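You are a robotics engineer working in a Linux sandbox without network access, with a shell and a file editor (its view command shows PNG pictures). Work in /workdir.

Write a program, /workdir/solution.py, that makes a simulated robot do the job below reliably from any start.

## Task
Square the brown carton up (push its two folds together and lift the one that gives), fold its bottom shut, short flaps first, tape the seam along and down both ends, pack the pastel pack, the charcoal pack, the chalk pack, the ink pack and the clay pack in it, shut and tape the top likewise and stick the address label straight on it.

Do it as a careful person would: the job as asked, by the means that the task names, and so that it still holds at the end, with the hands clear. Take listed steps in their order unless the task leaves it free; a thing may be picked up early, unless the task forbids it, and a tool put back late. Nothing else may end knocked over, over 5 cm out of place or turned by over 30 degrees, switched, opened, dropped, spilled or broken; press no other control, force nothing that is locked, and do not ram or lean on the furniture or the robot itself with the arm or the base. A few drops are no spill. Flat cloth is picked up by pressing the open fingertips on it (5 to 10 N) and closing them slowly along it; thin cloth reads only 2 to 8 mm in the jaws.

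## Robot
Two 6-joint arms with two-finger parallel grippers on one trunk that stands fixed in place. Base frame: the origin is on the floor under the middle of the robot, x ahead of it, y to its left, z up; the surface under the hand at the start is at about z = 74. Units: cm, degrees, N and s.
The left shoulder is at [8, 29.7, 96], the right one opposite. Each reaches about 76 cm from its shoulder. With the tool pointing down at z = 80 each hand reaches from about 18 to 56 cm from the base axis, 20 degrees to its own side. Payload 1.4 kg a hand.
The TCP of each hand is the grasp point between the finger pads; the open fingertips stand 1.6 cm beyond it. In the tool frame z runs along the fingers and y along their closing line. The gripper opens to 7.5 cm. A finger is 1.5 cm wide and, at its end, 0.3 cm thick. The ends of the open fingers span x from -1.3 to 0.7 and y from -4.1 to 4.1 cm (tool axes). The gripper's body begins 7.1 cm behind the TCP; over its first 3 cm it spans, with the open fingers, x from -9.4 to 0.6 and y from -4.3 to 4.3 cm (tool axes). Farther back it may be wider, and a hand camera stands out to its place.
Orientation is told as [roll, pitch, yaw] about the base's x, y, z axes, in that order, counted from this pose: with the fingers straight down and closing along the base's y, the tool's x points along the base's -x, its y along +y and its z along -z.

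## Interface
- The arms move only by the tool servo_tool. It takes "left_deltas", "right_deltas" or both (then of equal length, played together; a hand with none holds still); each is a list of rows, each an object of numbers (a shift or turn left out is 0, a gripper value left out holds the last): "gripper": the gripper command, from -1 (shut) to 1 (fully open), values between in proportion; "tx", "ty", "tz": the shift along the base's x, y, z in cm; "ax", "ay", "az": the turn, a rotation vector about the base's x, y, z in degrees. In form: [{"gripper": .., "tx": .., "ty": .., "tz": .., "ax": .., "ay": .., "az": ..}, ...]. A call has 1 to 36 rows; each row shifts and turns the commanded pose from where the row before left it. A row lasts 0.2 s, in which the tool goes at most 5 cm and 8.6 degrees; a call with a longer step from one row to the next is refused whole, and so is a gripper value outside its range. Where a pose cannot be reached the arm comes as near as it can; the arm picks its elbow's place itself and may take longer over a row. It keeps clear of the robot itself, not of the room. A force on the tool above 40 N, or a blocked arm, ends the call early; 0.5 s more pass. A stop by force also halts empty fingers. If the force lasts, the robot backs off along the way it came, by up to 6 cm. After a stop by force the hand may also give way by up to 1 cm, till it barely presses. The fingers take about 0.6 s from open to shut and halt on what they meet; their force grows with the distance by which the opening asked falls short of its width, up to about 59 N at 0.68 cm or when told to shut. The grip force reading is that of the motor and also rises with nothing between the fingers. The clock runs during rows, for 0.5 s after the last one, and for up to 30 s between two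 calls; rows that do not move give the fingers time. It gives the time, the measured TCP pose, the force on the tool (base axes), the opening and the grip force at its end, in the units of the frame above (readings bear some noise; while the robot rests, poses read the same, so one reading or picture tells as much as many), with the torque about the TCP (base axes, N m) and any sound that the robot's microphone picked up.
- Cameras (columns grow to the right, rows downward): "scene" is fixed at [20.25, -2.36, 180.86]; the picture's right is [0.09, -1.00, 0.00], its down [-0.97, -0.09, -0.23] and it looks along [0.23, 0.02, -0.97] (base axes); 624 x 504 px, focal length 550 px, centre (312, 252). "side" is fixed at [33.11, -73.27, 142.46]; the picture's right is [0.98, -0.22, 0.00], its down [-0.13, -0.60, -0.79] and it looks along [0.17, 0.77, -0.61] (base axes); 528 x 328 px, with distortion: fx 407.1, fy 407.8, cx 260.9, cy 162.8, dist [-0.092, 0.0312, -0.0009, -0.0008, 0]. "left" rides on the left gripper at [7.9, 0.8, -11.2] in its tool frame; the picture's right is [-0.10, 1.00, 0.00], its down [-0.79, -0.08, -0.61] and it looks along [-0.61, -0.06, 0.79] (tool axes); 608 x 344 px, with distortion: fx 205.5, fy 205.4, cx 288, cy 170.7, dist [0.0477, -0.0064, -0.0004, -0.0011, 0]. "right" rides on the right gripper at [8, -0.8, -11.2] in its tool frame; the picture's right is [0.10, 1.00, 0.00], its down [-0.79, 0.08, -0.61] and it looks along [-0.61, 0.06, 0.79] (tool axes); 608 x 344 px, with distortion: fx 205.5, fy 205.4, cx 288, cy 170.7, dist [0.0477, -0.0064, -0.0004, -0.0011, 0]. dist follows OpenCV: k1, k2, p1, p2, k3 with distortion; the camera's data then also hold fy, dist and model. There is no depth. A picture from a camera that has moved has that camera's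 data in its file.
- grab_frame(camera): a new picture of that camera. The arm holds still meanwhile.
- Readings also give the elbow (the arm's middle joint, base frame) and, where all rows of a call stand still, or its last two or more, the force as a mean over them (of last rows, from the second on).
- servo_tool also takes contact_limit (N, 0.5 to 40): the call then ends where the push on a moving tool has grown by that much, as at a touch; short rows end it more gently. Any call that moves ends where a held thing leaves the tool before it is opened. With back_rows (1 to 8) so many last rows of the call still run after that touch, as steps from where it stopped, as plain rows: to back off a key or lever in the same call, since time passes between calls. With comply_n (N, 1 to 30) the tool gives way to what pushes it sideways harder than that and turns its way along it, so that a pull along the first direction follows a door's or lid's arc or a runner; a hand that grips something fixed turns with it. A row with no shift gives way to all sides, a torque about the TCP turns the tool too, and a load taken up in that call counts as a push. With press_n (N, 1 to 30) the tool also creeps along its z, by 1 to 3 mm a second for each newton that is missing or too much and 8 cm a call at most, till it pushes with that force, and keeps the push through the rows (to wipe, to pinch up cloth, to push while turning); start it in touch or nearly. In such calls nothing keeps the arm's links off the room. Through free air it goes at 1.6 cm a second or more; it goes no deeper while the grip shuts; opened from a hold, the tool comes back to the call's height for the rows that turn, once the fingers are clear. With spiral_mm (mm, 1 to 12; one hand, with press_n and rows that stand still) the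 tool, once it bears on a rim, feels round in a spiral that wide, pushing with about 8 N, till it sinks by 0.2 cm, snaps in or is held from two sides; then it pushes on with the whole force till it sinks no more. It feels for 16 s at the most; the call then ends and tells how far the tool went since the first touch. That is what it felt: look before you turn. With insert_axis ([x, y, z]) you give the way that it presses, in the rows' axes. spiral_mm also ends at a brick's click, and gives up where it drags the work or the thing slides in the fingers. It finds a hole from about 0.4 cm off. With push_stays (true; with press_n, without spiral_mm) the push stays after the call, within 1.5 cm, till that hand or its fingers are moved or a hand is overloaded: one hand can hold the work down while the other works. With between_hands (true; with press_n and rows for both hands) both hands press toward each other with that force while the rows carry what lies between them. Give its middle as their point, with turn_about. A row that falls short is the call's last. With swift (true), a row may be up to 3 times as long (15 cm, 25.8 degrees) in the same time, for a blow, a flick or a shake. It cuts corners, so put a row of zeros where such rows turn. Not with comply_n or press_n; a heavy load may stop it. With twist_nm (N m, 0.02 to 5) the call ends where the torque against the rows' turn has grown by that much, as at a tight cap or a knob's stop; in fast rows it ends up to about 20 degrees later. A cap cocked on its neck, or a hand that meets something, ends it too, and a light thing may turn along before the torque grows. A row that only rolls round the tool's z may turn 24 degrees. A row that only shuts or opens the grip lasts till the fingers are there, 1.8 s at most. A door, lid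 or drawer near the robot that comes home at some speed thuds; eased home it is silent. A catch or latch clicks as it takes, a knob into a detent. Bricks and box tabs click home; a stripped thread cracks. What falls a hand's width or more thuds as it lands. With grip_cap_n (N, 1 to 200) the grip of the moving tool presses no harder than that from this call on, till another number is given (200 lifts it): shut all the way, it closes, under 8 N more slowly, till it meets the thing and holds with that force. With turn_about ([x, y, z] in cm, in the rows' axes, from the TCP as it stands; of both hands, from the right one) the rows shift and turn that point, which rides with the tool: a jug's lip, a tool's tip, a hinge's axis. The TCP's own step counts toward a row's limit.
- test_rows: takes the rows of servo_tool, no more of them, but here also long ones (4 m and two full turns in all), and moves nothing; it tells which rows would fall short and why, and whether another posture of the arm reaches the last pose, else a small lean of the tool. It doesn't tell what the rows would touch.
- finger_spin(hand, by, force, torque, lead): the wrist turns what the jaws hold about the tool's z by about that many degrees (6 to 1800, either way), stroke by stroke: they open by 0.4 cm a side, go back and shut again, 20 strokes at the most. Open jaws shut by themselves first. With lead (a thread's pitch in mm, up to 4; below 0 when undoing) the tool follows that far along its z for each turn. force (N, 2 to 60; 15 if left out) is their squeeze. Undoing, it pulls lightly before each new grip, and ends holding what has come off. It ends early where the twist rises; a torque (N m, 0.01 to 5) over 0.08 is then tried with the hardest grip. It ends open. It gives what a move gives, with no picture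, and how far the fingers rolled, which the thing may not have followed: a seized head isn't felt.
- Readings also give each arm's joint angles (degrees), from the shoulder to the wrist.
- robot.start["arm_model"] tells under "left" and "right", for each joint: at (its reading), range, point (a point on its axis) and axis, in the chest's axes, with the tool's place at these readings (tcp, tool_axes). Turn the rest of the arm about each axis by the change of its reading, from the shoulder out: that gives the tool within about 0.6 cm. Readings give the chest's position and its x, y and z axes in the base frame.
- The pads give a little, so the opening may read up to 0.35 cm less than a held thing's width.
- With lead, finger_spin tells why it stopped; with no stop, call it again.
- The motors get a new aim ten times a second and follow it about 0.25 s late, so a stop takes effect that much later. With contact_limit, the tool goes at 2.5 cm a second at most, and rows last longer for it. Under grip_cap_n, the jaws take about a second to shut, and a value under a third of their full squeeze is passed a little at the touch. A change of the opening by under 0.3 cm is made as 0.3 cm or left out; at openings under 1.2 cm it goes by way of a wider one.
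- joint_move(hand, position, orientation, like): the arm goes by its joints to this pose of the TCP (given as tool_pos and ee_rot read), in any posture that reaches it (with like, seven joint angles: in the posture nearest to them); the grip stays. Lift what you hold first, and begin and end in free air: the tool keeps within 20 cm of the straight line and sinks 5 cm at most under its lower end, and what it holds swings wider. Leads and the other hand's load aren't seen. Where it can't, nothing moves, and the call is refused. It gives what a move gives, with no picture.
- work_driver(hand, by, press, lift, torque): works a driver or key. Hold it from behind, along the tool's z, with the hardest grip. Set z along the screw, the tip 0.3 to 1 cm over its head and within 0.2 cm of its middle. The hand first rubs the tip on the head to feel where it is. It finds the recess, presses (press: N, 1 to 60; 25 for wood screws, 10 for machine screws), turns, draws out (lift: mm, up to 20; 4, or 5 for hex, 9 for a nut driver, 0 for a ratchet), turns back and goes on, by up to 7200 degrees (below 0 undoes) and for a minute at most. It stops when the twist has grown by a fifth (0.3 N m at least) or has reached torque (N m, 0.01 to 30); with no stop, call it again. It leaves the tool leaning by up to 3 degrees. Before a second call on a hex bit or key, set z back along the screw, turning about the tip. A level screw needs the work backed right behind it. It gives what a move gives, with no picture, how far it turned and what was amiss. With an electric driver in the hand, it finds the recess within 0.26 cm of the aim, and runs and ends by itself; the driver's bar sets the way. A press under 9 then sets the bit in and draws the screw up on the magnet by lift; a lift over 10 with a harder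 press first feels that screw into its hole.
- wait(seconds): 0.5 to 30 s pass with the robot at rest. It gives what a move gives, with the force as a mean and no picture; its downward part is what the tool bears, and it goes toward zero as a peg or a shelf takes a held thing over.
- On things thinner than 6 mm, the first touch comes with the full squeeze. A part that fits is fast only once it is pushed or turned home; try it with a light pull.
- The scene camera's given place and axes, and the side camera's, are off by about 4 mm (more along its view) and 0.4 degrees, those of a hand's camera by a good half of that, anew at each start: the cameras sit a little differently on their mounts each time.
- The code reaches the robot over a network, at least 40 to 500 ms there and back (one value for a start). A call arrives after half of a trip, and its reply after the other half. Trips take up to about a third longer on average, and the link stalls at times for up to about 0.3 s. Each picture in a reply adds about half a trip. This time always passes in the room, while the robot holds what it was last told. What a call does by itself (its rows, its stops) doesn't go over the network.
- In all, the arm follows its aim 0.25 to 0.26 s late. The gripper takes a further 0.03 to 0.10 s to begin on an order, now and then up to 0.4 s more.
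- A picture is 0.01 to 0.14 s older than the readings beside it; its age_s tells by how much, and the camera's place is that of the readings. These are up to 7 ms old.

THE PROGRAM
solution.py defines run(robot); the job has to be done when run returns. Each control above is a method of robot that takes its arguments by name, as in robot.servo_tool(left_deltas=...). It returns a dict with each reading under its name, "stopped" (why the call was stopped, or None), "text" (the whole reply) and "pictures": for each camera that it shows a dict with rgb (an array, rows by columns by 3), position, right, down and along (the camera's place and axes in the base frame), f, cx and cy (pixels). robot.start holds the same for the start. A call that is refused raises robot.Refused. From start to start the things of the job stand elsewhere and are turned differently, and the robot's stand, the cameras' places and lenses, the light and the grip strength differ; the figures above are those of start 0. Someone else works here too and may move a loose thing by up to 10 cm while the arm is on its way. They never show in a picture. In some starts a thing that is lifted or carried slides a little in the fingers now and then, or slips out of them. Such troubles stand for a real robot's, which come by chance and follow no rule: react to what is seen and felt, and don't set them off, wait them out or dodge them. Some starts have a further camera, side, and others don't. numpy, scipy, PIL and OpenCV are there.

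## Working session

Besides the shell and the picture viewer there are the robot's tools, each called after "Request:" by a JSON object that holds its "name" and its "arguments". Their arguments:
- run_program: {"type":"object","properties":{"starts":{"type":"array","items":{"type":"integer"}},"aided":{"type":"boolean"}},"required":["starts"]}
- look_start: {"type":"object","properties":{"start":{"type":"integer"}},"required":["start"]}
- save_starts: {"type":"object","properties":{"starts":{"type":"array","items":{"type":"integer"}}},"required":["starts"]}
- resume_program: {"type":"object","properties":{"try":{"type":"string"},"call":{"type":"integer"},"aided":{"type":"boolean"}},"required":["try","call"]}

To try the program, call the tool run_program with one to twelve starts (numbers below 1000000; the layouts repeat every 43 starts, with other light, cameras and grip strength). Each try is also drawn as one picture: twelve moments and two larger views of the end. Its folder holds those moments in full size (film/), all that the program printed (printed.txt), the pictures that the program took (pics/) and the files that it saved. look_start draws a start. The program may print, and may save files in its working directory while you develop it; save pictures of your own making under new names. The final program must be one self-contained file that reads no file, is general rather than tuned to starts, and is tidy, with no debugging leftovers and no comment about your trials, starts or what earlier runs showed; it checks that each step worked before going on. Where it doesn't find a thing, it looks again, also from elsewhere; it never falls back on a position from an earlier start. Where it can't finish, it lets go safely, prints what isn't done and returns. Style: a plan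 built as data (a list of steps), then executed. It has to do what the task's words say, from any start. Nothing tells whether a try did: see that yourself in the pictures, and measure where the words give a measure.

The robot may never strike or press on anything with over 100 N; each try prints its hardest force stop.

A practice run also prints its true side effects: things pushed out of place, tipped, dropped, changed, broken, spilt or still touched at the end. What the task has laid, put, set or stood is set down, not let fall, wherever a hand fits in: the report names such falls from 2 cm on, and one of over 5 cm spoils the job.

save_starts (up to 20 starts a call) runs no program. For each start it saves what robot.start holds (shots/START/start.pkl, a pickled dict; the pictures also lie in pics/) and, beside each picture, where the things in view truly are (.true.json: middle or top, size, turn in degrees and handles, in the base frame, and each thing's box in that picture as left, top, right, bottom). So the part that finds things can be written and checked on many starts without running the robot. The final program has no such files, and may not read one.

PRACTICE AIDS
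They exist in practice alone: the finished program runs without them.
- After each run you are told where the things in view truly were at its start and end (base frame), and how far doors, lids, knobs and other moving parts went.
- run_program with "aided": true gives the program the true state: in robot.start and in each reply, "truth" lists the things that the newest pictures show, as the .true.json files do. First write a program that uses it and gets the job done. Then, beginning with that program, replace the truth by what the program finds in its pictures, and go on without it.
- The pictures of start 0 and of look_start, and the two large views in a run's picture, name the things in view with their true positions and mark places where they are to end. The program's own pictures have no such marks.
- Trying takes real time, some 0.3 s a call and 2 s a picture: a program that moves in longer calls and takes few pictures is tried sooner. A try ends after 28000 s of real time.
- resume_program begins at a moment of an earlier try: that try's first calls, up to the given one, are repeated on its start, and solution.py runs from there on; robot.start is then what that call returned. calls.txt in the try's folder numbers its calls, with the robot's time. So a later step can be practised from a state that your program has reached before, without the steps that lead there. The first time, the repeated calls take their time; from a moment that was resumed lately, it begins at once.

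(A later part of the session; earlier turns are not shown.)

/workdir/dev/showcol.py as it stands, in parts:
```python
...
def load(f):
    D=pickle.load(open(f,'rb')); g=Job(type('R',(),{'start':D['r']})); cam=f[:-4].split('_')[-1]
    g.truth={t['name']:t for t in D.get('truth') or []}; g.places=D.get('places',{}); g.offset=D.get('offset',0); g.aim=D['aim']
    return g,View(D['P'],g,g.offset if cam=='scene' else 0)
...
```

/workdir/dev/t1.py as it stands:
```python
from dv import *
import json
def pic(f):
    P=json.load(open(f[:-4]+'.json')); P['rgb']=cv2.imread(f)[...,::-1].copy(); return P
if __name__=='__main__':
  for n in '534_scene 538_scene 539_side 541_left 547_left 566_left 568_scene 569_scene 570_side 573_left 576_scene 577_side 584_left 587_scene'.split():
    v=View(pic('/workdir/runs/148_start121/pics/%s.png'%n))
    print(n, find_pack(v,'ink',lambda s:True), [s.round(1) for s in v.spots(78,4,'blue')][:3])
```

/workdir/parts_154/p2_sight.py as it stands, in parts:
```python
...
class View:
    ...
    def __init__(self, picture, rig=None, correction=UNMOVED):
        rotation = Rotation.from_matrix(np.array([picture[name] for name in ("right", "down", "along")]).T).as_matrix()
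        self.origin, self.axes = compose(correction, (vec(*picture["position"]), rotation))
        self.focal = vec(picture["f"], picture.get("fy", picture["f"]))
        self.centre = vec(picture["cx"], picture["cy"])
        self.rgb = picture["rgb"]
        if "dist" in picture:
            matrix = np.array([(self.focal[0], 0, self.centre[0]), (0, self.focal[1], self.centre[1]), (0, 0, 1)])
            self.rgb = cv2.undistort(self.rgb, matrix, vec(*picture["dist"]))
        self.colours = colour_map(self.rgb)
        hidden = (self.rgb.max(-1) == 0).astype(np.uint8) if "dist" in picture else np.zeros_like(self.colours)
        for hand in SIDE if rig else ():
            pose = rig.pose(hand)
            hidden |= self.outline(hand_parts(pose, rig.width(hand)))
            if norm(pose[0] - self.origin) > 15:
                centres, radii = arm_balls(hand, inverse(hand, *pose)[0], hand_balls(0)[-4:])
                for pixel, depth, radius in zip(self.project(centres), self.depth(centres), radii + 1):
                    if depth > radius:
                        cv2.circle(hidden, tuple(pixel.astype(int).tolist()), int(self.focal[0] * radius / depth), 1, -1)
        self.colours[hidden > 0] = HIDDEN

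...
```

View /workdir/v/m.png

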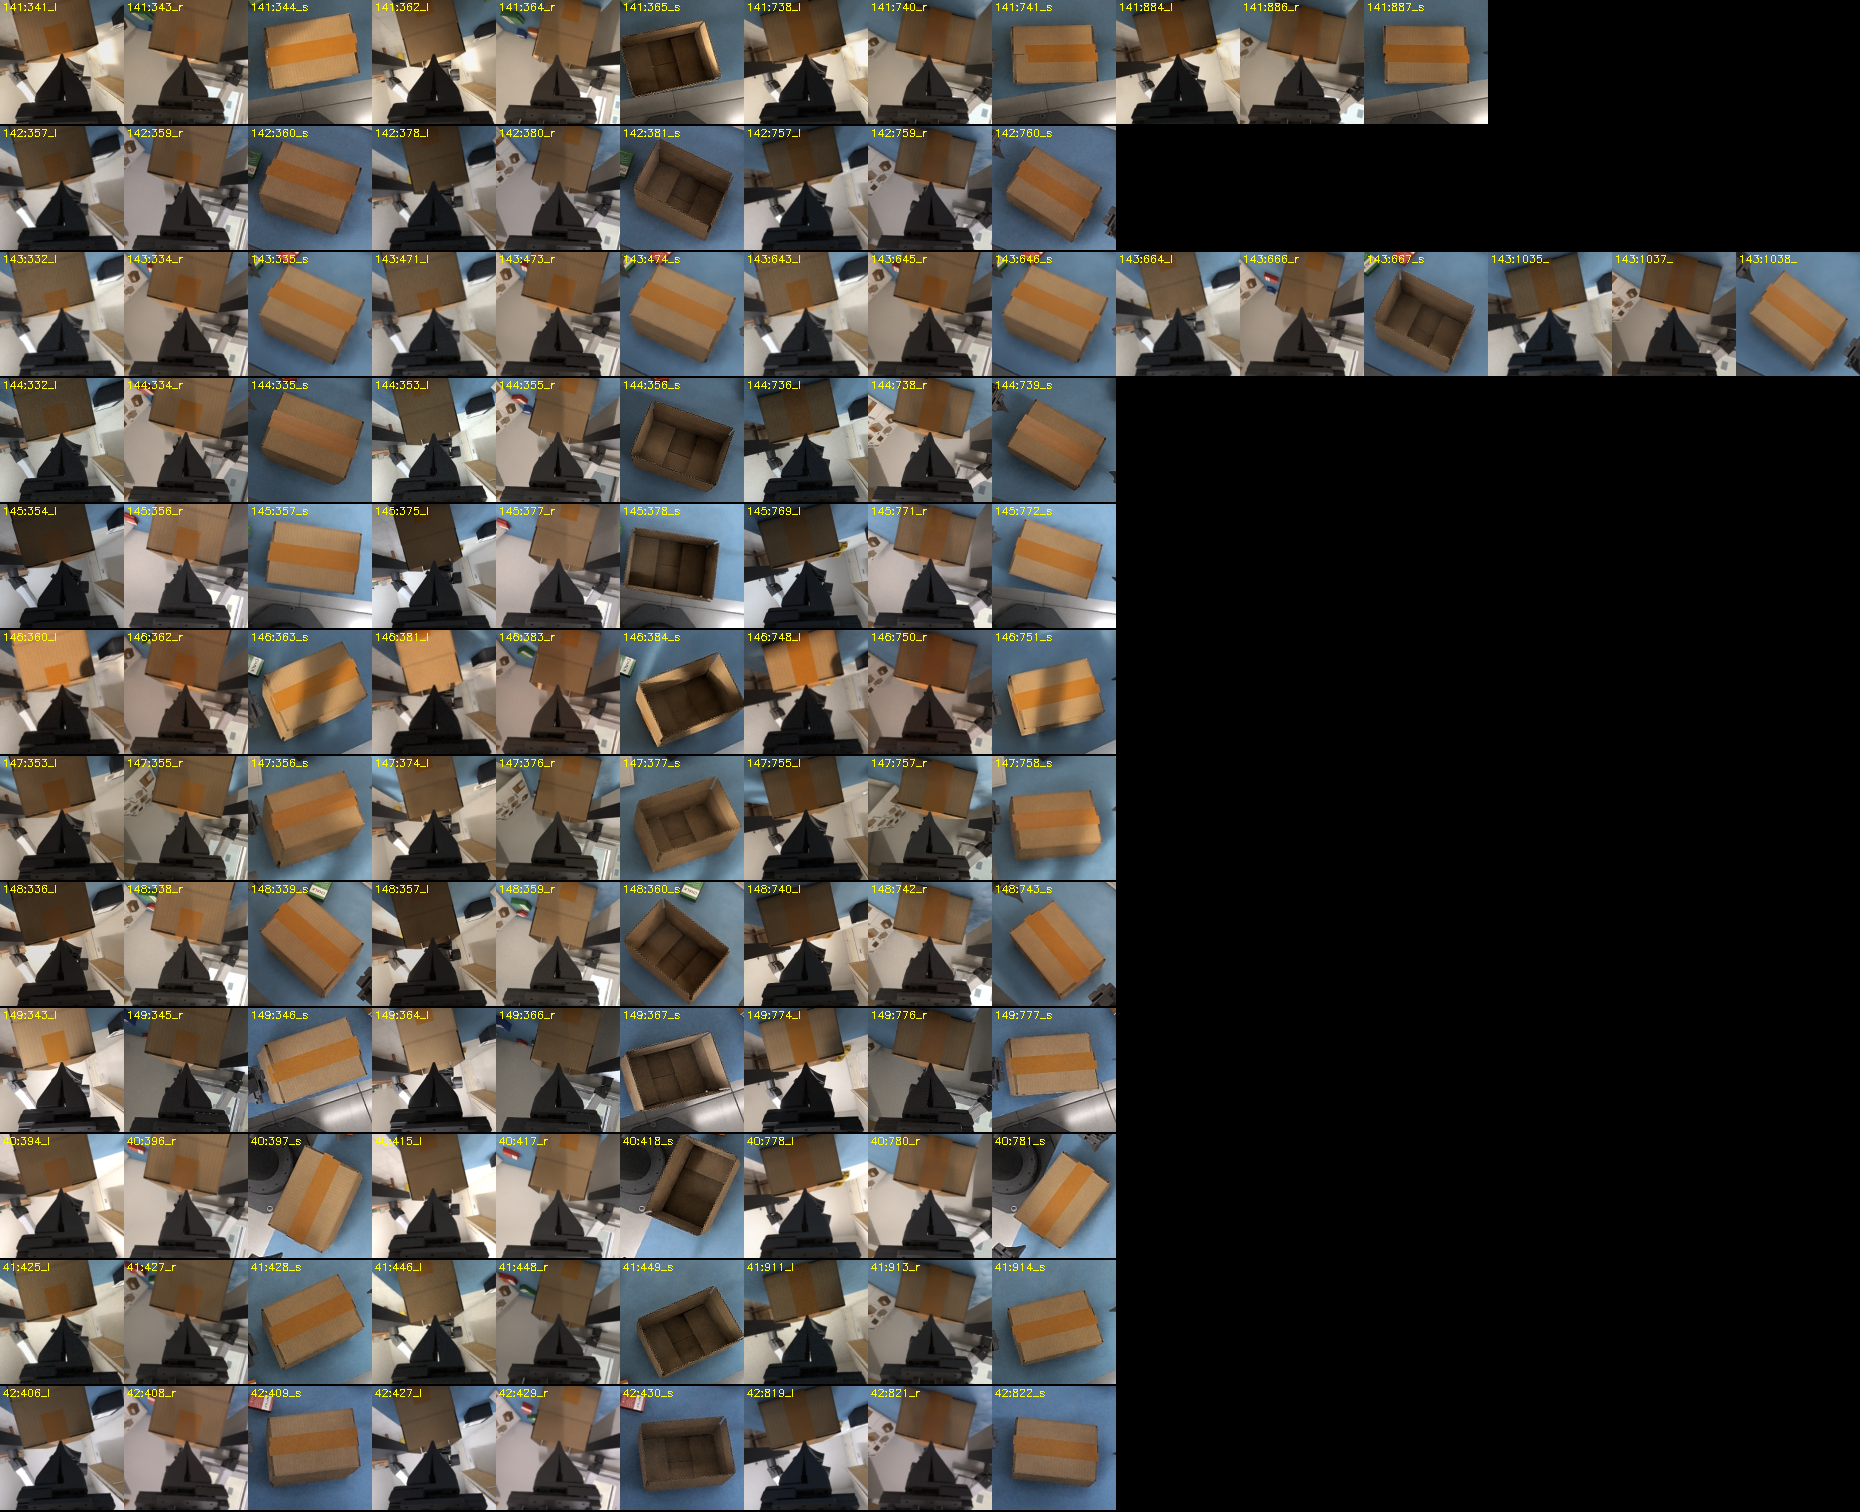

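```bash
cd /workdir; ls runs/154_start41/pics/*.png | sed 's/.*\///' | awk -F_ '$1>290 && $1<430' | tr '\n' ' '; echo;  ls runs/154_start149/pics/*.png | sed 's/.*\///' | awk -F_ '$1>830' | tr '\n' ' '; echo; ls runs/154_start143/pics/*.png | sed 's/.*\///' | awk -F_ '$1>470 && $1<580' | tr '\n' ' '; grep -n "cloth" parts/*.py; sed -n '/^def survey/,/^def /p' parts/p4_job.py; sed -n '/^def gun_pose/,$p' parts/p3_things.py | head -150
```

```text
297_scene.png 304_scene.png 306_scene.png 308_scene.png 343_scene.png 362_scene.png 374_scene.png 387_scene.png 389_right.png 400_scene.png 404_scene.png 410_scene.png 412_scene.png 415_scene.png 421_scene.png 423_scene.png 425_left.png 427_right.png 428_scene.png 429_scene.png 
841_scene.png 842_scene.png 843_scene.png 845_right.png 855_scene.png 856_scene.png 857_scene.png 870_right.png 882_scene.png 
471_left.png 473_right.png 474_scene.png 482_scene.png 485_scene.png 491_scene.png 493_scene.png 496_scene.png 502_scene.png 504_scene.png 506_scene.png 507_scene.png 509_right.png 522_scene.png 524_right.png 536_scene.png 537_scene.png 539_scene.png 541_right.png 549_scene.png 551_scene.png 561_scene.png 562_scene.png 564_scene.png 578_scene.png parts/p3_things.py:243:    """The table's front edge, and solids for the wall, its window sill, the board and the cloth."""
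parts/p3_things.py:256:    cloth = [patch for patch in view.patches(TABLE + 2, 25, "yellow") if middle(patch)[1] < -30]
parts/p3_things.py:257:    low, high = np.percentile(cloth[0], (0.5, 99.5), axis=0) if cloth else (vec(35, -70, 76), vec(65, -42, 76))
parts/p3_things.py:258:    solids["cloth"] = block((low + high) / 2, (high - low) / 2 + (0, 0, 3))
parts/p7_tape.py:18:CLEARING = -28  # how far to the side the table is free, between the carton and the cloth
parts/p7_tape.py:63:        joints, gap = job.room("right", [drawn_off(pose, by) for by in (0, 3, 7)], 7, ("gun handle", "cloth"))
parts/p7_tape.py:64:        gap = min(gap, job.room("right", [pose], 5, ("gun handle", "cloth"))[1])
parts/p7_tape.py:144:        gap = min((block_distance(job.solids[name], centres) - GUN_BALLS[:, 3]).min() for name in ("cloth", "feeder"))
def survey(job):
    """Finds the room and all the things."""
    job.park(*SIDE)
    view = job.view()
    job.front, solids = find_room(view)
    job.solids.update(solids)
    for name in [name for name in ("flat", "label", "gun", *PACKS) if not job.seek(view, name)]:
        job.find(name)
    job.forget("things")
    job.work = choose_work_place(job)
    dbg(job, "work", job.work, job.front)
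def gun_pose(place):
    """The place of a gun that does not lie flat goes on with its rise, its pitch and its roll."""
    x, y, yaw, rise, pitch, roll = (*place, 0, 0, 0)[:6]
    return vec(x, y, GUN_Z + rise), Rotation.from_euler("ZYX", (yaw, pitch, roll), degrees=True).as_matrix()


def prism(outline, low, high):
    return np.array([(x, y, z) for x, y in outline for z in (low, high)])


STEEL, HUB, TAPE, GRIP = 1, 2, 3, 4
GUN_PARTS = [(prism([(5.5, -1.8), (5.5, 3.8), (16, 3.8), (23.7, -3.3), (23, -4.4)], -2.9, -2.6), STEEL), (disc(ROLL, 3.6, -2.5, -2.4), HUB),
             (prism([(18, 4), (18, 3), (24.7, -3.5), (23.5, -4.7)], -2.4, 2.4), TAPE), (disc(ROLL, 5.3, -2.4, 2.4), TAPE),
             (corners(HANDLE), GRIP), (disc(ROLL, 3.6, 2.4, 2.7), HUB)]
RED = colour_weights(-1.5, red=2, orange=-0.5)
PAINT_WEIGHTS = np.array([0 * RED, colour_weights(-0.7, grey=0.3, white=0.2, dark=0.2), RED,
                          colour_weights(-1, orange=1, brown=0.1, yellow=-0.4), RED])


def gun_shape(pose):
    return [pose[0] + part @ pose[1].T for part, _ in GUN_PARTS]


def gun_over_table(place):
    return min(part[:, 2].min() for part in gun_shape(gun_pose(place))) - TABLE


def gun_marks(view, pose):
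    """For the pixels round a gun in this pose, the paint that should show there, and how well the colour agrees."""
    order = 1 if (view.origin - pose[0]) @ pose[1][:, 2] > 0 else -1
    paints = view.outline(gun_shape(pose)[::order], [paint for _, paint in GUN_PARTS][::order])
    left, top, wide, high = cv2.boundingRect(paints)
    paints, colours = (image[top:top + high, left:left + wide] for image in (paints, view.colours))
    return paints * (colours != HIDDEN), PAINT_WEIGHTS[paints, colours]


def label_shape(place, z=LABEL_Z):
    return [corners(standing(place, LABEL, z))]


def middle(points):
    return points[:, :2].mean(0)


def find_flat(view, near=None):
    """The place of the flat carton; its yaw runs along its length, to the left."""
    weights = view.weights(brown=1, mat=-1)
    spots = [near[:2]] if near is not None else [middle(p) for p in view.patches(TABLE, 60, "brown") if middle(p)[0] < 70]
    starts = [(x + dx, y + dy, yaw) for x, y in spots[:3] for dx in (-4, 0, 4) for dy in (-4, 0, 4) for yaw in range(50, 131, 10)]
    if starts:
        place = view.fit([(flat_shape, weights)], starts, (2, 2, 5))
        rim = on(place, [(21.5 * side, 4 * i, 1) for side in (-1, 1) for i in range(-2, 3)]
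                 + [(5 * i, 15.5 * side, 1) for side in (-1, 1) for i in range(-3, 4)], TABLE)
        if view.share(flat_shape(place), "brown")[0] > 0.85 and np.mean(view.colour_at(rim) == "brown") < 0.2:
            return place
    return None


def axes(place):
    """The ways along the carton to its left end, and across it away from the robot."""
    return turn(Z, place[2]) @ X, turn(Z, place[2]) @ -Y


def tube_shape(place):
    """The walls of the squared carton that lies on a long side; a fourth value is the angle at its corners."""
    along, across = axes(place)
    foot = [at_height(place, TABLE) + side * HALF_LONG * along for side in (-1, 1)]
    ring = foot + [point + 2 * HALF_SHORT * (sin(place[3]) * Z + cos(place[3]) * along) for point in foot[::-1]]
    return [np.array([point + end * across for point in (ring[i - 1], ring[i]) for end in (-12.4, 12.4)]) for i in range(4)]


def carton_shape(place, crease, flaps):
    """The standing carton with its flaps folded by these angles; a fourth value is the angle at its corners."""
    a, b = turn(Z, place[2] + (90 - place[3]) / 2) @ X * HALF_LONG, turn(Z, place[2] + (90 + place[3]) / 2) @ X * HALF_SHORT
    parts, floor = [], []
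    for out, edge, angle in zip((a, -a, b, -b), (b, b, a, a), (flaps[name] for name in FLAPS)):
        rim = at_height(place, crease + 0.2) + out + np.array([edge, -edge])
        inward = -unit(out - edge * (out @ edge) / (edge @ edge))
        floor.append(rim - (crease + 0.2 - TABLE) * Z)
        parts += [np.vstack([rim, floor[-1]]), np.vstack([rim, rim + FLAP * (cos(angle) * Z + sin(angle) * inward)])]
    return parts + [np.vstack(floor)] * (crease == UPRIGHT)


def find_brown(view, shape, near, slack=4):
    """The place and corner angle with which a shape of the carton fits the picture."""
    weights = view.weights(brown=1, orange=0.5, mat=-1)
    expected, scale = np.r_[near[:3], 90], vec(1, 1, 4, slack)
    far = [middle(patch) for patch in view.patches(TABLE + 10, 80, "brown", "orange") if norm(middle(patch) - near[:2]) < 25]
    for starts in ([expected + (x, y, yaw, 0) for x in (-2, 0, 2) for y in (-2, 0, 2) for yaw in (-10, 0, 10)],
                   [(x, y, near[2] + yaw, 90) for x, y in far[:2] for yaw in range(-90, 90, 15)]):
        if starts:
            place = view.fit([(shape, weights)], starts, (1, 1, 4, 4), lambda values: 4 * np.abs((values - expected) / scale).sum())
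            bare, count = view.share(shape(place), "mat")
            brown = view.share(shape(place), "brown", "orange")[0]
            if bare < 0.06 and brown > 0.55 and count > 0.15 * view.outline(shape(place)).sum():
                return place
    return None


def find_tube(view, near):
    """The place of the squared carton, unless it leans too far or the flat carton fits the picture better."""
    def score(parts):
        return (view.weights(brown=1, mat=-1) * view.outline(parts)).sum()

    place, flat = find_brown(view, tube_shape, near, 0.5), find_flat(view, near)
    squared = place is not None and abs(place[3] - 90) < 25 and (flat is None or score(flat_shape(flat)) < 1.06 * score(tube_shape(place)))
    return place if squared else None


def find_pack(view, name, likely, floor=TABLE, doubt=lambda place: 0):
    """The place of a pack that lies flat at a height, at a spot that is likely.

    It is known by its white band; one that has rolled over, only if its colour is a rare one.
    """
    colour, size = PACKS[name]

    def shape(place, grown=0):
        return [corners(standing(place, size + (grown, grown, 0), floor))]

    def band(place):
        return [on(place, size * [(x, y, 1) for x in (0.14, 0.42) for y in (-0.46, 0.46)], floor)]

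    body = view.weights(-1, **{"grey": 0.3, "white": 0.3, "brown": -0.7, colour: 1})
    layers = [(shape, 1.3 * body), (lambda place: shape(place, 1.6), -0.3 * body), (band, view.weights(white=0.7, **{colour: -0.7}))]
    best, best_mark, palettes = None, 0.55, [(colour,)] + [(colour, "grey"), (colour, "grey", "white")] * (colour == "dark")
    spots = [spot for palette in palettes for spot in list(filter(likely, view.spots(floor + size[2], 4, *palette)))[:8]]
    for x, y in [spot for i, spot in enumerate(spots) if all(norm(spot - earlier) > 2 for earlier in spots[:i])]:
        starts = [(x + d * cos(yaw), y + d * sin(yaw), yaw) for yaw in range(0, 360, 20) for d in (0, 1.5, 3)]
        place = view.fit(layers, starts, (1, 1, 8))
        (own, count), (wide, wide_count) = (view.share(shape(place, grown), colour, "white", "grey") for grown in (0, 2.4))
        spill = (wide * wide_count - own * count) / max(wide_count - count, 1)
        coloured, banded = view.share(shape(place), colour)[0], view.share(band(place), "white", "grey")[0]
        mark = min(own, 3 * coloured, max(0.2 + banded, 0 if colour in ("dark", "orange") else coloured - 0.25),
                   1.3 * count / max(view.outline(shape(place)).sum(), 1)) - 0.6 * max(spill - 0.25, 0) - doubt(place)
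        if mark > best_mark and all(likely(on(place, size * (0.5, 0.33, 0) * way)[:2]) for way in (X, -X, Y, -Y)):
            best, best_mark = place, mark
    return best


def find_gun(view, near=None):
    """The place of the tape gun's handle; its yaw points to the nose."""
    layers = [(gun_handle, view.weights(-1, red=1)), (gun_roll, view.weights(-1, red=0.5, orange=1, yellow=0.5, brown=0.4))]
    spots = [middle(patch) for patch in view.patches(GUN_Z + 2, 8, "red")]
    starts = [(*(spot - turn(Z, yaw)[:2] @ part), yaw) for spot in spots for part in (0 * ROLL, ROLL) for yaw in range(-180, 180, 15)]
    starts = starts if near is None else [near[:3]] + [start for start in starts if norm(near[:2] - start[:2]) < 14]
    if starts:
        place = view.fit(layers, starts, (1, 1, 5))
        (red, count), (roll, _) = view.share(gun_handle(place)[:1], "red"), view.share(gun_roll(place), "red", "orange", "brown")
        if red > 0.7 and roll > 0.7 and count > 0.4 * view.outline(gun_handle(place)[:1]).sum() > 0:
            return place
```

```bash
cd /workdir; cat > dev/around.py <<'E'
"""around.py out cols x y z radius files: scene crops round a point"""
import sys,cv2,numpy as np,json
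out,cols=sys.argv[1],int(sys.argv[2]); x,y,zz,R=map(float,sys.argv[3:7]); ims=[]
for f in sys.argv[7:]:
    im=cv2.imread(f); J=json.load(open(f[:-4]+'.json')); d=np.array([x,y,zz])-J['position']; z=d@J['along']; u=int(J['cx']+J['f']*(d@J['right'])/z); v=int(J['cy']+J['f']*(d@J['down'])/z); r=int(R*J['f']/z)
    im=cv2.copyMakeBorder(im,400,400,400,400,0)[v+400-r:v+400+r,u+400-r:u+400+r]; im=cv2.resize(im,(290,290),interpolation=cv2.INTER_CUBIC)
    cv2.putText(im,f.split('/')[1].split('_')[1]+' '+f.split('/')[-1][:-4],(3,12),0,0.4,(0,255,255),1); ims.append(im)
while len(ims)%cols: ims.append(0*ims[0])
cv2.imwrite(out,np.vstack([np.hstack(ims[i:i+cols]) for i in range(0,len(ims),cols)]))
E
python3 dev/around.py v/m.png 5 42 -32 76 32 runs/154_start41/pics/{308,343,362,374,387}_scene.png runs/154_start149/pics/{843,857}_scene.png runs/154_start143/pics/{506,522,536}_scene.png; sed -n 241,262p parts/p3_things.py; sed -n '/^def find_fallen_gun/,/^def /p' parts/p3_things.py; sed -n '/^class View/,$p' parts/p2_sight.py
```

```text
def find_room(view):
    """The table's front edge, and solids for the wall, its window sill, the board and the cloth."""
    patches = view.patches(TABLE, 40, "mat")
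    if not patches:
        raise Failed("the table is not in view")
    mat = np.vstack([patch for patch in patches if abs(middle(patch)[1] - 5) < 50 and 15 < middle(patch)[0] < 95])
    front, left = np.percentile(mat[:, 0], 0.3), np.percentile(mat[:, 1], 99.8)
    lines = np.arange(0, 31, 3)
    ends = np.array([np.max(mat[abs(mat[:, 1] - y) < 1, 0], initial=55) for y in lines])
    slope = np.median([(ends[j] - ends[i]) / (lines[j] - lines[i]) for j in range(len(lines)) for i in range(j)])
    board = (np.median(ends - slope * lines), 0, -np.degrees(np.arctan(np.clip(slope, -0.3, 0.3))))
    right = max([y for y in range(-20, 0) if view.colour_at(on(board, (3.5, y, 0), TABLE)) == "mat"], default=-20)
    solids = {"wall": block((50, max(left, 40) + 6, 110), (90, 5, 60)), "sill": block((front - 37.5, max(left, 40), 98), (40, 5, 3)),
              "board": block(on(board, (5, right + 30, 95)), (5, 30, 21), turn(Z, board[2]))}
    cloth = [patch for patch in view.patches(TABLE + 2, 25, "yellow") if middle(patch)[1] < -30]
    low, high = np.percentile(cloth[0], (0.5, 99.5), axis=0) if cloth else (vec(35, -70, 76), vec(65, -42, 76))
    solids["cloth"] = block((low + high) / 2, (high - low) / 2 + (0, 0, 3))
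    return front, solids


def around(place, distance):
def find_fallen_gun(view):
    """The place of a tape gun that may lie anywhere, and any way up."""
    def cost(place, worst=-2):
        height = gun_over_table(place)
        return max(15 * height, -100 * height) - np.maximum(gun_marks(view, gun_pose(place))[1], worst).sum()

    def starts(roll):
        for pitch in (-20, 0, 20):
            rise = -gun_over_table((0, 0, 0, 0, pitch, roll))
            for pixel, part, yaw in product(pixels, (0 * ROLL, ROLL + Y), range(0, 360, 15)):
                point, rotation = gun_pose((0, 0, yaw, rise, pitch, roll))
                point = point + rotation @ part
                yield (*(view.on_level(pixel, point[2]) - point)[:2], yaw, rise, pitch, roll)

    def agrees(place):
        paints, marks = gun_marks(view, gun_pose(place))
        return all(np.sum(paints == paint) > 150 and np.mean(marks[paints == paint] > 0) > least
                   for paint, least in ((GRIP, 0.72), (TAPE, 0.55)))

    steps = (1, 1, 6, 2, 10, 20)
    pixels = [view.project(patch.mean(0)) for patch in view.patches(GUN_Z, 5, "red") if middle(patch)[1] < 12][:3]
    fits = [descend(cost, [descend(partial(cost, worst=-0.2), starts(roll), steps)], steps) for roll in (-90, 0, 90, 180) if pixels]
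    place = min(filter(agrees, fits), key=cost, default=None)
    dbg(view, min(fits, key=cost, default=None) if place is None else place, [cost(f) for f in fits], [agrees(f) for f in fits])
    lies_flat = place is not None and gun_pose(place)[1][2, 2] > cos(14) and place[3] < 1.5
    return find_gun(view, place) if lies_flat else place


def find_label(view, z=LABEL_Z, near=None, least=0.75):
class View:
    """A picture sorted into colours, with the robot's own arms blanked."""

    def __init__(self, picture, rig=None, correction=UNMOVED):
        rotation = Rotation.from_matrix(np.array([picture[name] for name in ("right", "down", "along")]).T).as_matrix()
        self.origin, self.axes = compose(correction, (vec(*picture["position"]), rotation))
        self.focal = vec(picture["f"], picture.get("fy", picture["f"]))
        self.centre = vec(picture["cx"], picture["cy"])
        self.rgb = picture["rgb"]
        if "dist" in picture:
            matrix = np.array([(self.focal[0], 0, self.centre[0]), (0, self.focal[1], self.centre[1]), (0, 0, 1)])
            self.rgb = cv2.undistort(self.rgb, matrix, vec(*picture["dist"]))
        self.colours = colour_map(self.rgb)
        hidden = (self.rgb.max(-1) == 0).astype(np.uint8) if "dist" in picture else np.zeros_like(self.colours)
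        for hand in SIDE if rig else ():
            pose = rig.pose(hand)
            hidden |= self.outline(hand_parts(pose, rig.width(hand)))
            if norm(pose[0] - self.origin) > 15:
                centres, radii = arm_balls(hand, inverse(hand, *pose)[0], hand_balls(0)[-4:])
                for pixel, depth, radius in zip(self.project(centres), self.depth(centres), radii + 1):
                    if depth > radius:
                        cv2.circle(hidden, tuple(pixel.astype(int).tolist()), int(self.focal[0] * radius / depth), 1, -1)
        self.colours[hidden > 0] = HIDDEN

    def depth(self, points):
        return (points - self.origin) @ self.axes[:, 2]

    def project(self, points):
        local = (points - self.origin) @ self.axes
        return self.centre + self.focal * np.clip(local[..., :2] / np.maximum(local[..., 2:], 0.5), -20, 20)

    def on_level(self, pixels, z):
        """Where the sight lines of pixels meet a height."""
        rays = np.concatenate([(pixels - self.centre) / self.focal, np.ones_like(pixels[..., :1])], -1) @ self.axes.T
        return self.origin + rays * (z - self.origin[2]) / np.minimum(rays[..., 2:], -1e-3)

    def weights(self, other=0.0, **weights):
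        return colour_weights(other, **weights)[self.colours]

    def colour_at(self, points):
        pixels = self.project(points).round().astype(int)
        inside = ((pixels >= 0) & (pixels < self.colours.shape[::-1])).all(-1)
        pixels = pixels * inside[..., None]
        return np.array(COLOURS)[np.where(inside, self.colours[pixels[..., 1], pixels[..., 0]], HIDDEN)]

    def outline(self, parts, paints=repeat(1)):
        """The pixels that convex sets of points cover, each painted over those before it."""
        mask = np.zeros_like(self.colours)
        for part, paint in zip(parts, paints):
            if self.depth(part).max() > 1:
                cv2.fillConvexPoly(mask, cv2.convexHull((self.project(part) * 16).round().astype(np.int32)), paint, shift=4)
        return mask

    def blank(self, *solids):
        self.colours[self.outline([corners(solid) for solid in solids]) > 0] = HIDDEN

    def share(self, parts, *colours):
        """The part of an outline's visible pixels that has one of these colours, and their number."""
        seen = self.colours[(self.outline(parts) > 0) & (self.colours != HIDDEN)]
        return np.isin(seen, [COLOURS.index(name) for name in colours]).sum() / max(len(seen), 1), len(seen)

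    def tone(self, centre, along, across):
        """The logarithms of a small spot's red, green and blue; nothing is known of a hidden spot."""
        seen = self.outline([centre + np.array([0.6 * a * along + b * across for a in (-1, 1) for b in (-1, 1)])]) > 0
        seen &= self.colours != HIDDEN
        return np.log(np.median(self.rgb[seen], 0) + 4) if seen.sum() > 5 else np.full(3, np.nan)

    def patches(self, z, least, *colours):
        """The points, at a height, of each patch of these colours that covers so many square cm; largest first."""
        mask = np.isin(self.colours, [COLOURS.index(name) for name in colours]).astype(np.uint8)
        mask = cv2.morphologyEx(cv2.morphologyEx(mask, cv2.MORPH_OPEN, np.ones((2, 2))), cv2.MORPH_CLOSE, np.ones((3, 3)))
        _, labels, stats, _ = cv2.connectedComponentsWithStats(mask)
        found = []
        for label in 1 + np.flatnonzero(stats[1:, 4] > 12):
            points = self.on_level(np.argwhere(labels == label)[:, ::-1].astype(float), z)
            area = np.sum(self.depth(points) ** 3) / self.focal.prod() / (self.origin[2] - z)
            if area > least:
                found.append((area, points))
        return [points for _, points in sorted(found, key=lambda item: -item[0])]

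    def spots(self, z, apart, *colours):
        """The thickest spots of these colours, at a height and so far apart."""
        mask = np.isin(self.colours, [COLOURS.index(name) for name in colours]).astype(np.uint8)
        thickness = cv2.distanceTransform(cv2.morphologyEx(mask, cv2.MORPH_CLOSE, np.ones((2, 2))), cv2.DIST_L2, 5)
        rows, columns = np.nonzero((thickness >= cv2.dilate(thickness, np.ones((7, 7)))) & (thickness > 1.5))
        points = self.on_level(np.stack([columns, rows], -1).astype(float), z)
        sizes, found = thickness[rows, columns] * self.depth(points) / self.focal[0], []
        for i in np.argsort(-sizes):
            if 0.45 < sizes[i] < 5 and all(norm(points[i, :2] - other) > apart for other in found):
                found.append(points[i, :2])
        return found

    def fit(self, layers, starts, steps, doubt=lambda values: 0):
        """The values with which a shape best covers its colours.

        Each layer is a function from values to convex parts, with a weight for each pixel.
        """
        def cost(values):
            return doubt(values) - sum(cv2.sumElems(cv2.copyTo(weights, self.outline(shape(values))))[0] for shape, weights in layers)

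        return descend(cost, starts, steps)
```

View /workdir/v/m.png

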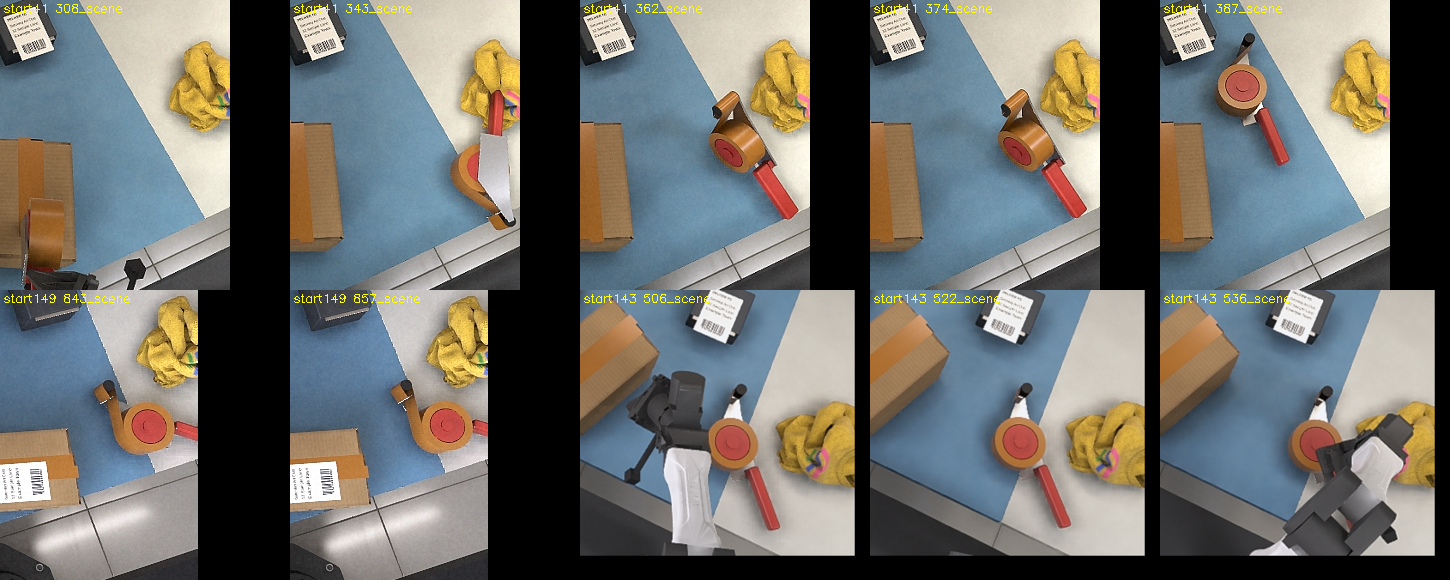

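```bash
cd /workdir; sed -n '172,$p' parts/p4_job.py; grep -n "def pic" -A8 dev/t1.py; grep -h "dragged \[" runs/1[2-5]*/log.txt | head; grep grab runs/154_start41/calls.txt | sed -n 46,60p | tr '\n' ';'; ls runs/154_start41/pics/*.png | sed 's/.*\///' | grep -v ^000 | sed -n 46,60p | tr '\n' ' '; ls runs/154_start41/pics/*.png | sed 's/.*\///' | head -24 | tr '\n' ' '
```

```text
    def misses(self, solids, errors):
        """How far inside the mat the solids' outlines lie, in pixels, and how that grows with each error."""
        parts = [corners(solid) for solid in solids]
        points = np.vstack([np.linspace(part[i], part[i ^ bit], int(norm(part[i] - part[i ^ bit]) / 1.2) + 2)[1:-1]
                            for part in parts for i in range(8) for bit in (1, 2, 4) if i & bit])
        points = points[(self.sample(self.free, points, errors) > 3) & (self.view.depth(points) > 3)]
        points = points[self.sample(cv2.distanceTransform(self.view.outline(parts), cv2.DIST_L2, 3), points, errors) < 1.1]
        slopes = [self.sample(self.inside, points, errors + step) - self.sample(self.inside, points, errors - step)
                  for step in np.eye(9) / 10]
        return self.sample(self.inside, points, errors), 5 * np.array(slopes).T


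def fit_errors(sightings, flat, packs):
    """How far an arm's joints and place are off, and the share of the outlines that then fits.

    Each posture has errors of its own besides, from play and sag.
    """
    spread = np.r_[LASTING_ERRORS, np.tile(PASSING_ERRORS, len(sightings))]
    values, pick = np.zeros(len(spread)), np.eye(len(spread)).reshape(-1, 9, len(spread))
    for scale in np.geomspace(40, 1, 24):
        normal, pull, fitting = np.diag(spread ** -2), -values / spread ** 2, []
        for each, mix in zip(sightings, pick[0] + pick[1:]):
            misses, slopes = each.misses(flat + packs * int(scale < 6), mix @ values)
            weighted = (slopes @ mix).T / (1 + (misses / scale) ** 2) ** 2 / (2 * min(scale, 10)) ** 2
            normal, pull = normal + weighted @ slopes @ mix, pull - weighted @ misses
            fitting += list(abs(misses) < 2)
        values += np.linalg.solve(normal, pull)
    return values[:9], sum(fitting) / max(len(fitting), 200)


def calibrate(job, hand):
    """Looks at the things in several postures, and so learns where a hand truly is."""
    sightings = []
    for q in POSTURES:
        job.travel(hand, forward(hand, q)[:2], width=0, hold=2)
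        picture = job.picture(hand)
        sightings.append(Sighting(hand, job.read_pose(hand), View(picture, job)))
    job.park(hand)
    errors, fitting = fit_errors(sightings, flat_panels(job.places["flat"]), [job.solids[name] for name in PACKS])
    dbg(job, "errors", errors, 100 * fitting)
    if job.moved("flat", 0.8) or fitting < 0.35:
        raise Failed(f"the {hand} hand's pictures do not agree with the scene camera's")
    job.errors[hand] = errors
    job.aim[hand] = job.corrected(hand, job.asked[hand])


def choose_work_place(job):
    """The spot where the carton can turn freely, in good reach and with room for the gun's nose at its right end."""
    def cost(spot):
        outline = np.vstack([footprint((*spot, yaw), (22.8, 15.8)) for yaw in (90, 120, TAPING_YAW)])
        nose = on((*spot, TAPING_YAW), [(s, 0, 5) for s in (-14, -17)], TABLE)
        return (norm((spot - (41, 0)) * (1, 0.7)) + 4 * max(0, job.front + 9.5 - spot[0])
                + 4 * max(0, 2 - job.gap(outline, "carton", "body", "gun", *PACKS))
                + 4 * max(0, 3 - job.gap(nose, "carton", "gun", *PACKS)))

    return min((vec(x, y) for x in np.arange(39, 44, 0.5) for y in np.arange(-2, 2.6, 0.5)), key=cost)


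def survey(job):
    """Finds the room and all the things."""
    job.park(*SIDE)
    view = job.view()
    job.front, solids = find_room(view)
    job.solids.update(solids)
    for name in [name for name in ("flat", "label", "gun", *PACKS) if not job.seek(view, name)]:
        job.find(name)
    job.forget("things")
    job.work = choose_work_place(job)
    dbg(job, "work", job.work, job.front)
3:def pic(f):
4-    P=json.load(open(f[:-4]+'.json')); P['rgb']=cv2.imread(f)[...,::-1].copy(); return P
5-if __name__=='__main__':
6-  for n in '534_scene 538_scene 539_side 541_left 547_left 566_left 568_scene 569_scene 570_side 573_left 576_scene 577_side 584_left 587_scene'.split():
7-    v=View(pic('/workdir/runs/148_start121/pics/%s.png'%n))
8-    print(n, find_pack(v,'ink',lambda s:True), [s.round(1) for s in v.spots(78,4,'blue')][:3])
[270 t439] dragged [ 48.8 -27.5  79.9] [-1.   0.2 -0. ] [ 0.  0. -1.] 
[275 t454] dragged [ 37.1 -28.2  79.8] [ 1.7 -0.3  0.1] [ 0.  0. -1.] 
[256 t432] dragged [ 53.4 -25.1  85.1] [-4.8 -0.2 -2.9] [ 0.  0. -1.] 
226 413.2 s grab_frame;228 417.0 s grab_frame;236 426.6 s grab_frame;238 429.9 s grab_frame;248 441.0 s grab_frame;249 441.2 s grab_frame;251 449.6 s grab_frame;252 450.1 s grab_frame;267 471.2 s grab_frame;274 482.0 s grab_frame;276 484.2 s grab_frame;278 486.5 s grab_frame;311 540.2 s grab_frame;329 577.4 s grab_frame;341 598.5 s grab_frame;256_side.png 258_right.png 266_scene.png 268_scene.png 278_scene.png 279_scene.png 281_scene.png 282_scene.png 297_scene.png 304_scene.png 306_scene.png 308_scene.png 343_scene.png 362_scene.png 374_scene.png 000_left.png 000_right.png 000_scene.png 000_side.png 004_scene.png 007_left.png 009_left.png 012_left.png 014_left.png 017_left.png 019_left.png 022_left.png 024_left.png 027_scene.png 029_right.png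 032_right.png 034_right.png 037_right.png 039_right.png 042_right.png 044_right.png 047_right.png 049_scene.png 052_left.png 
```

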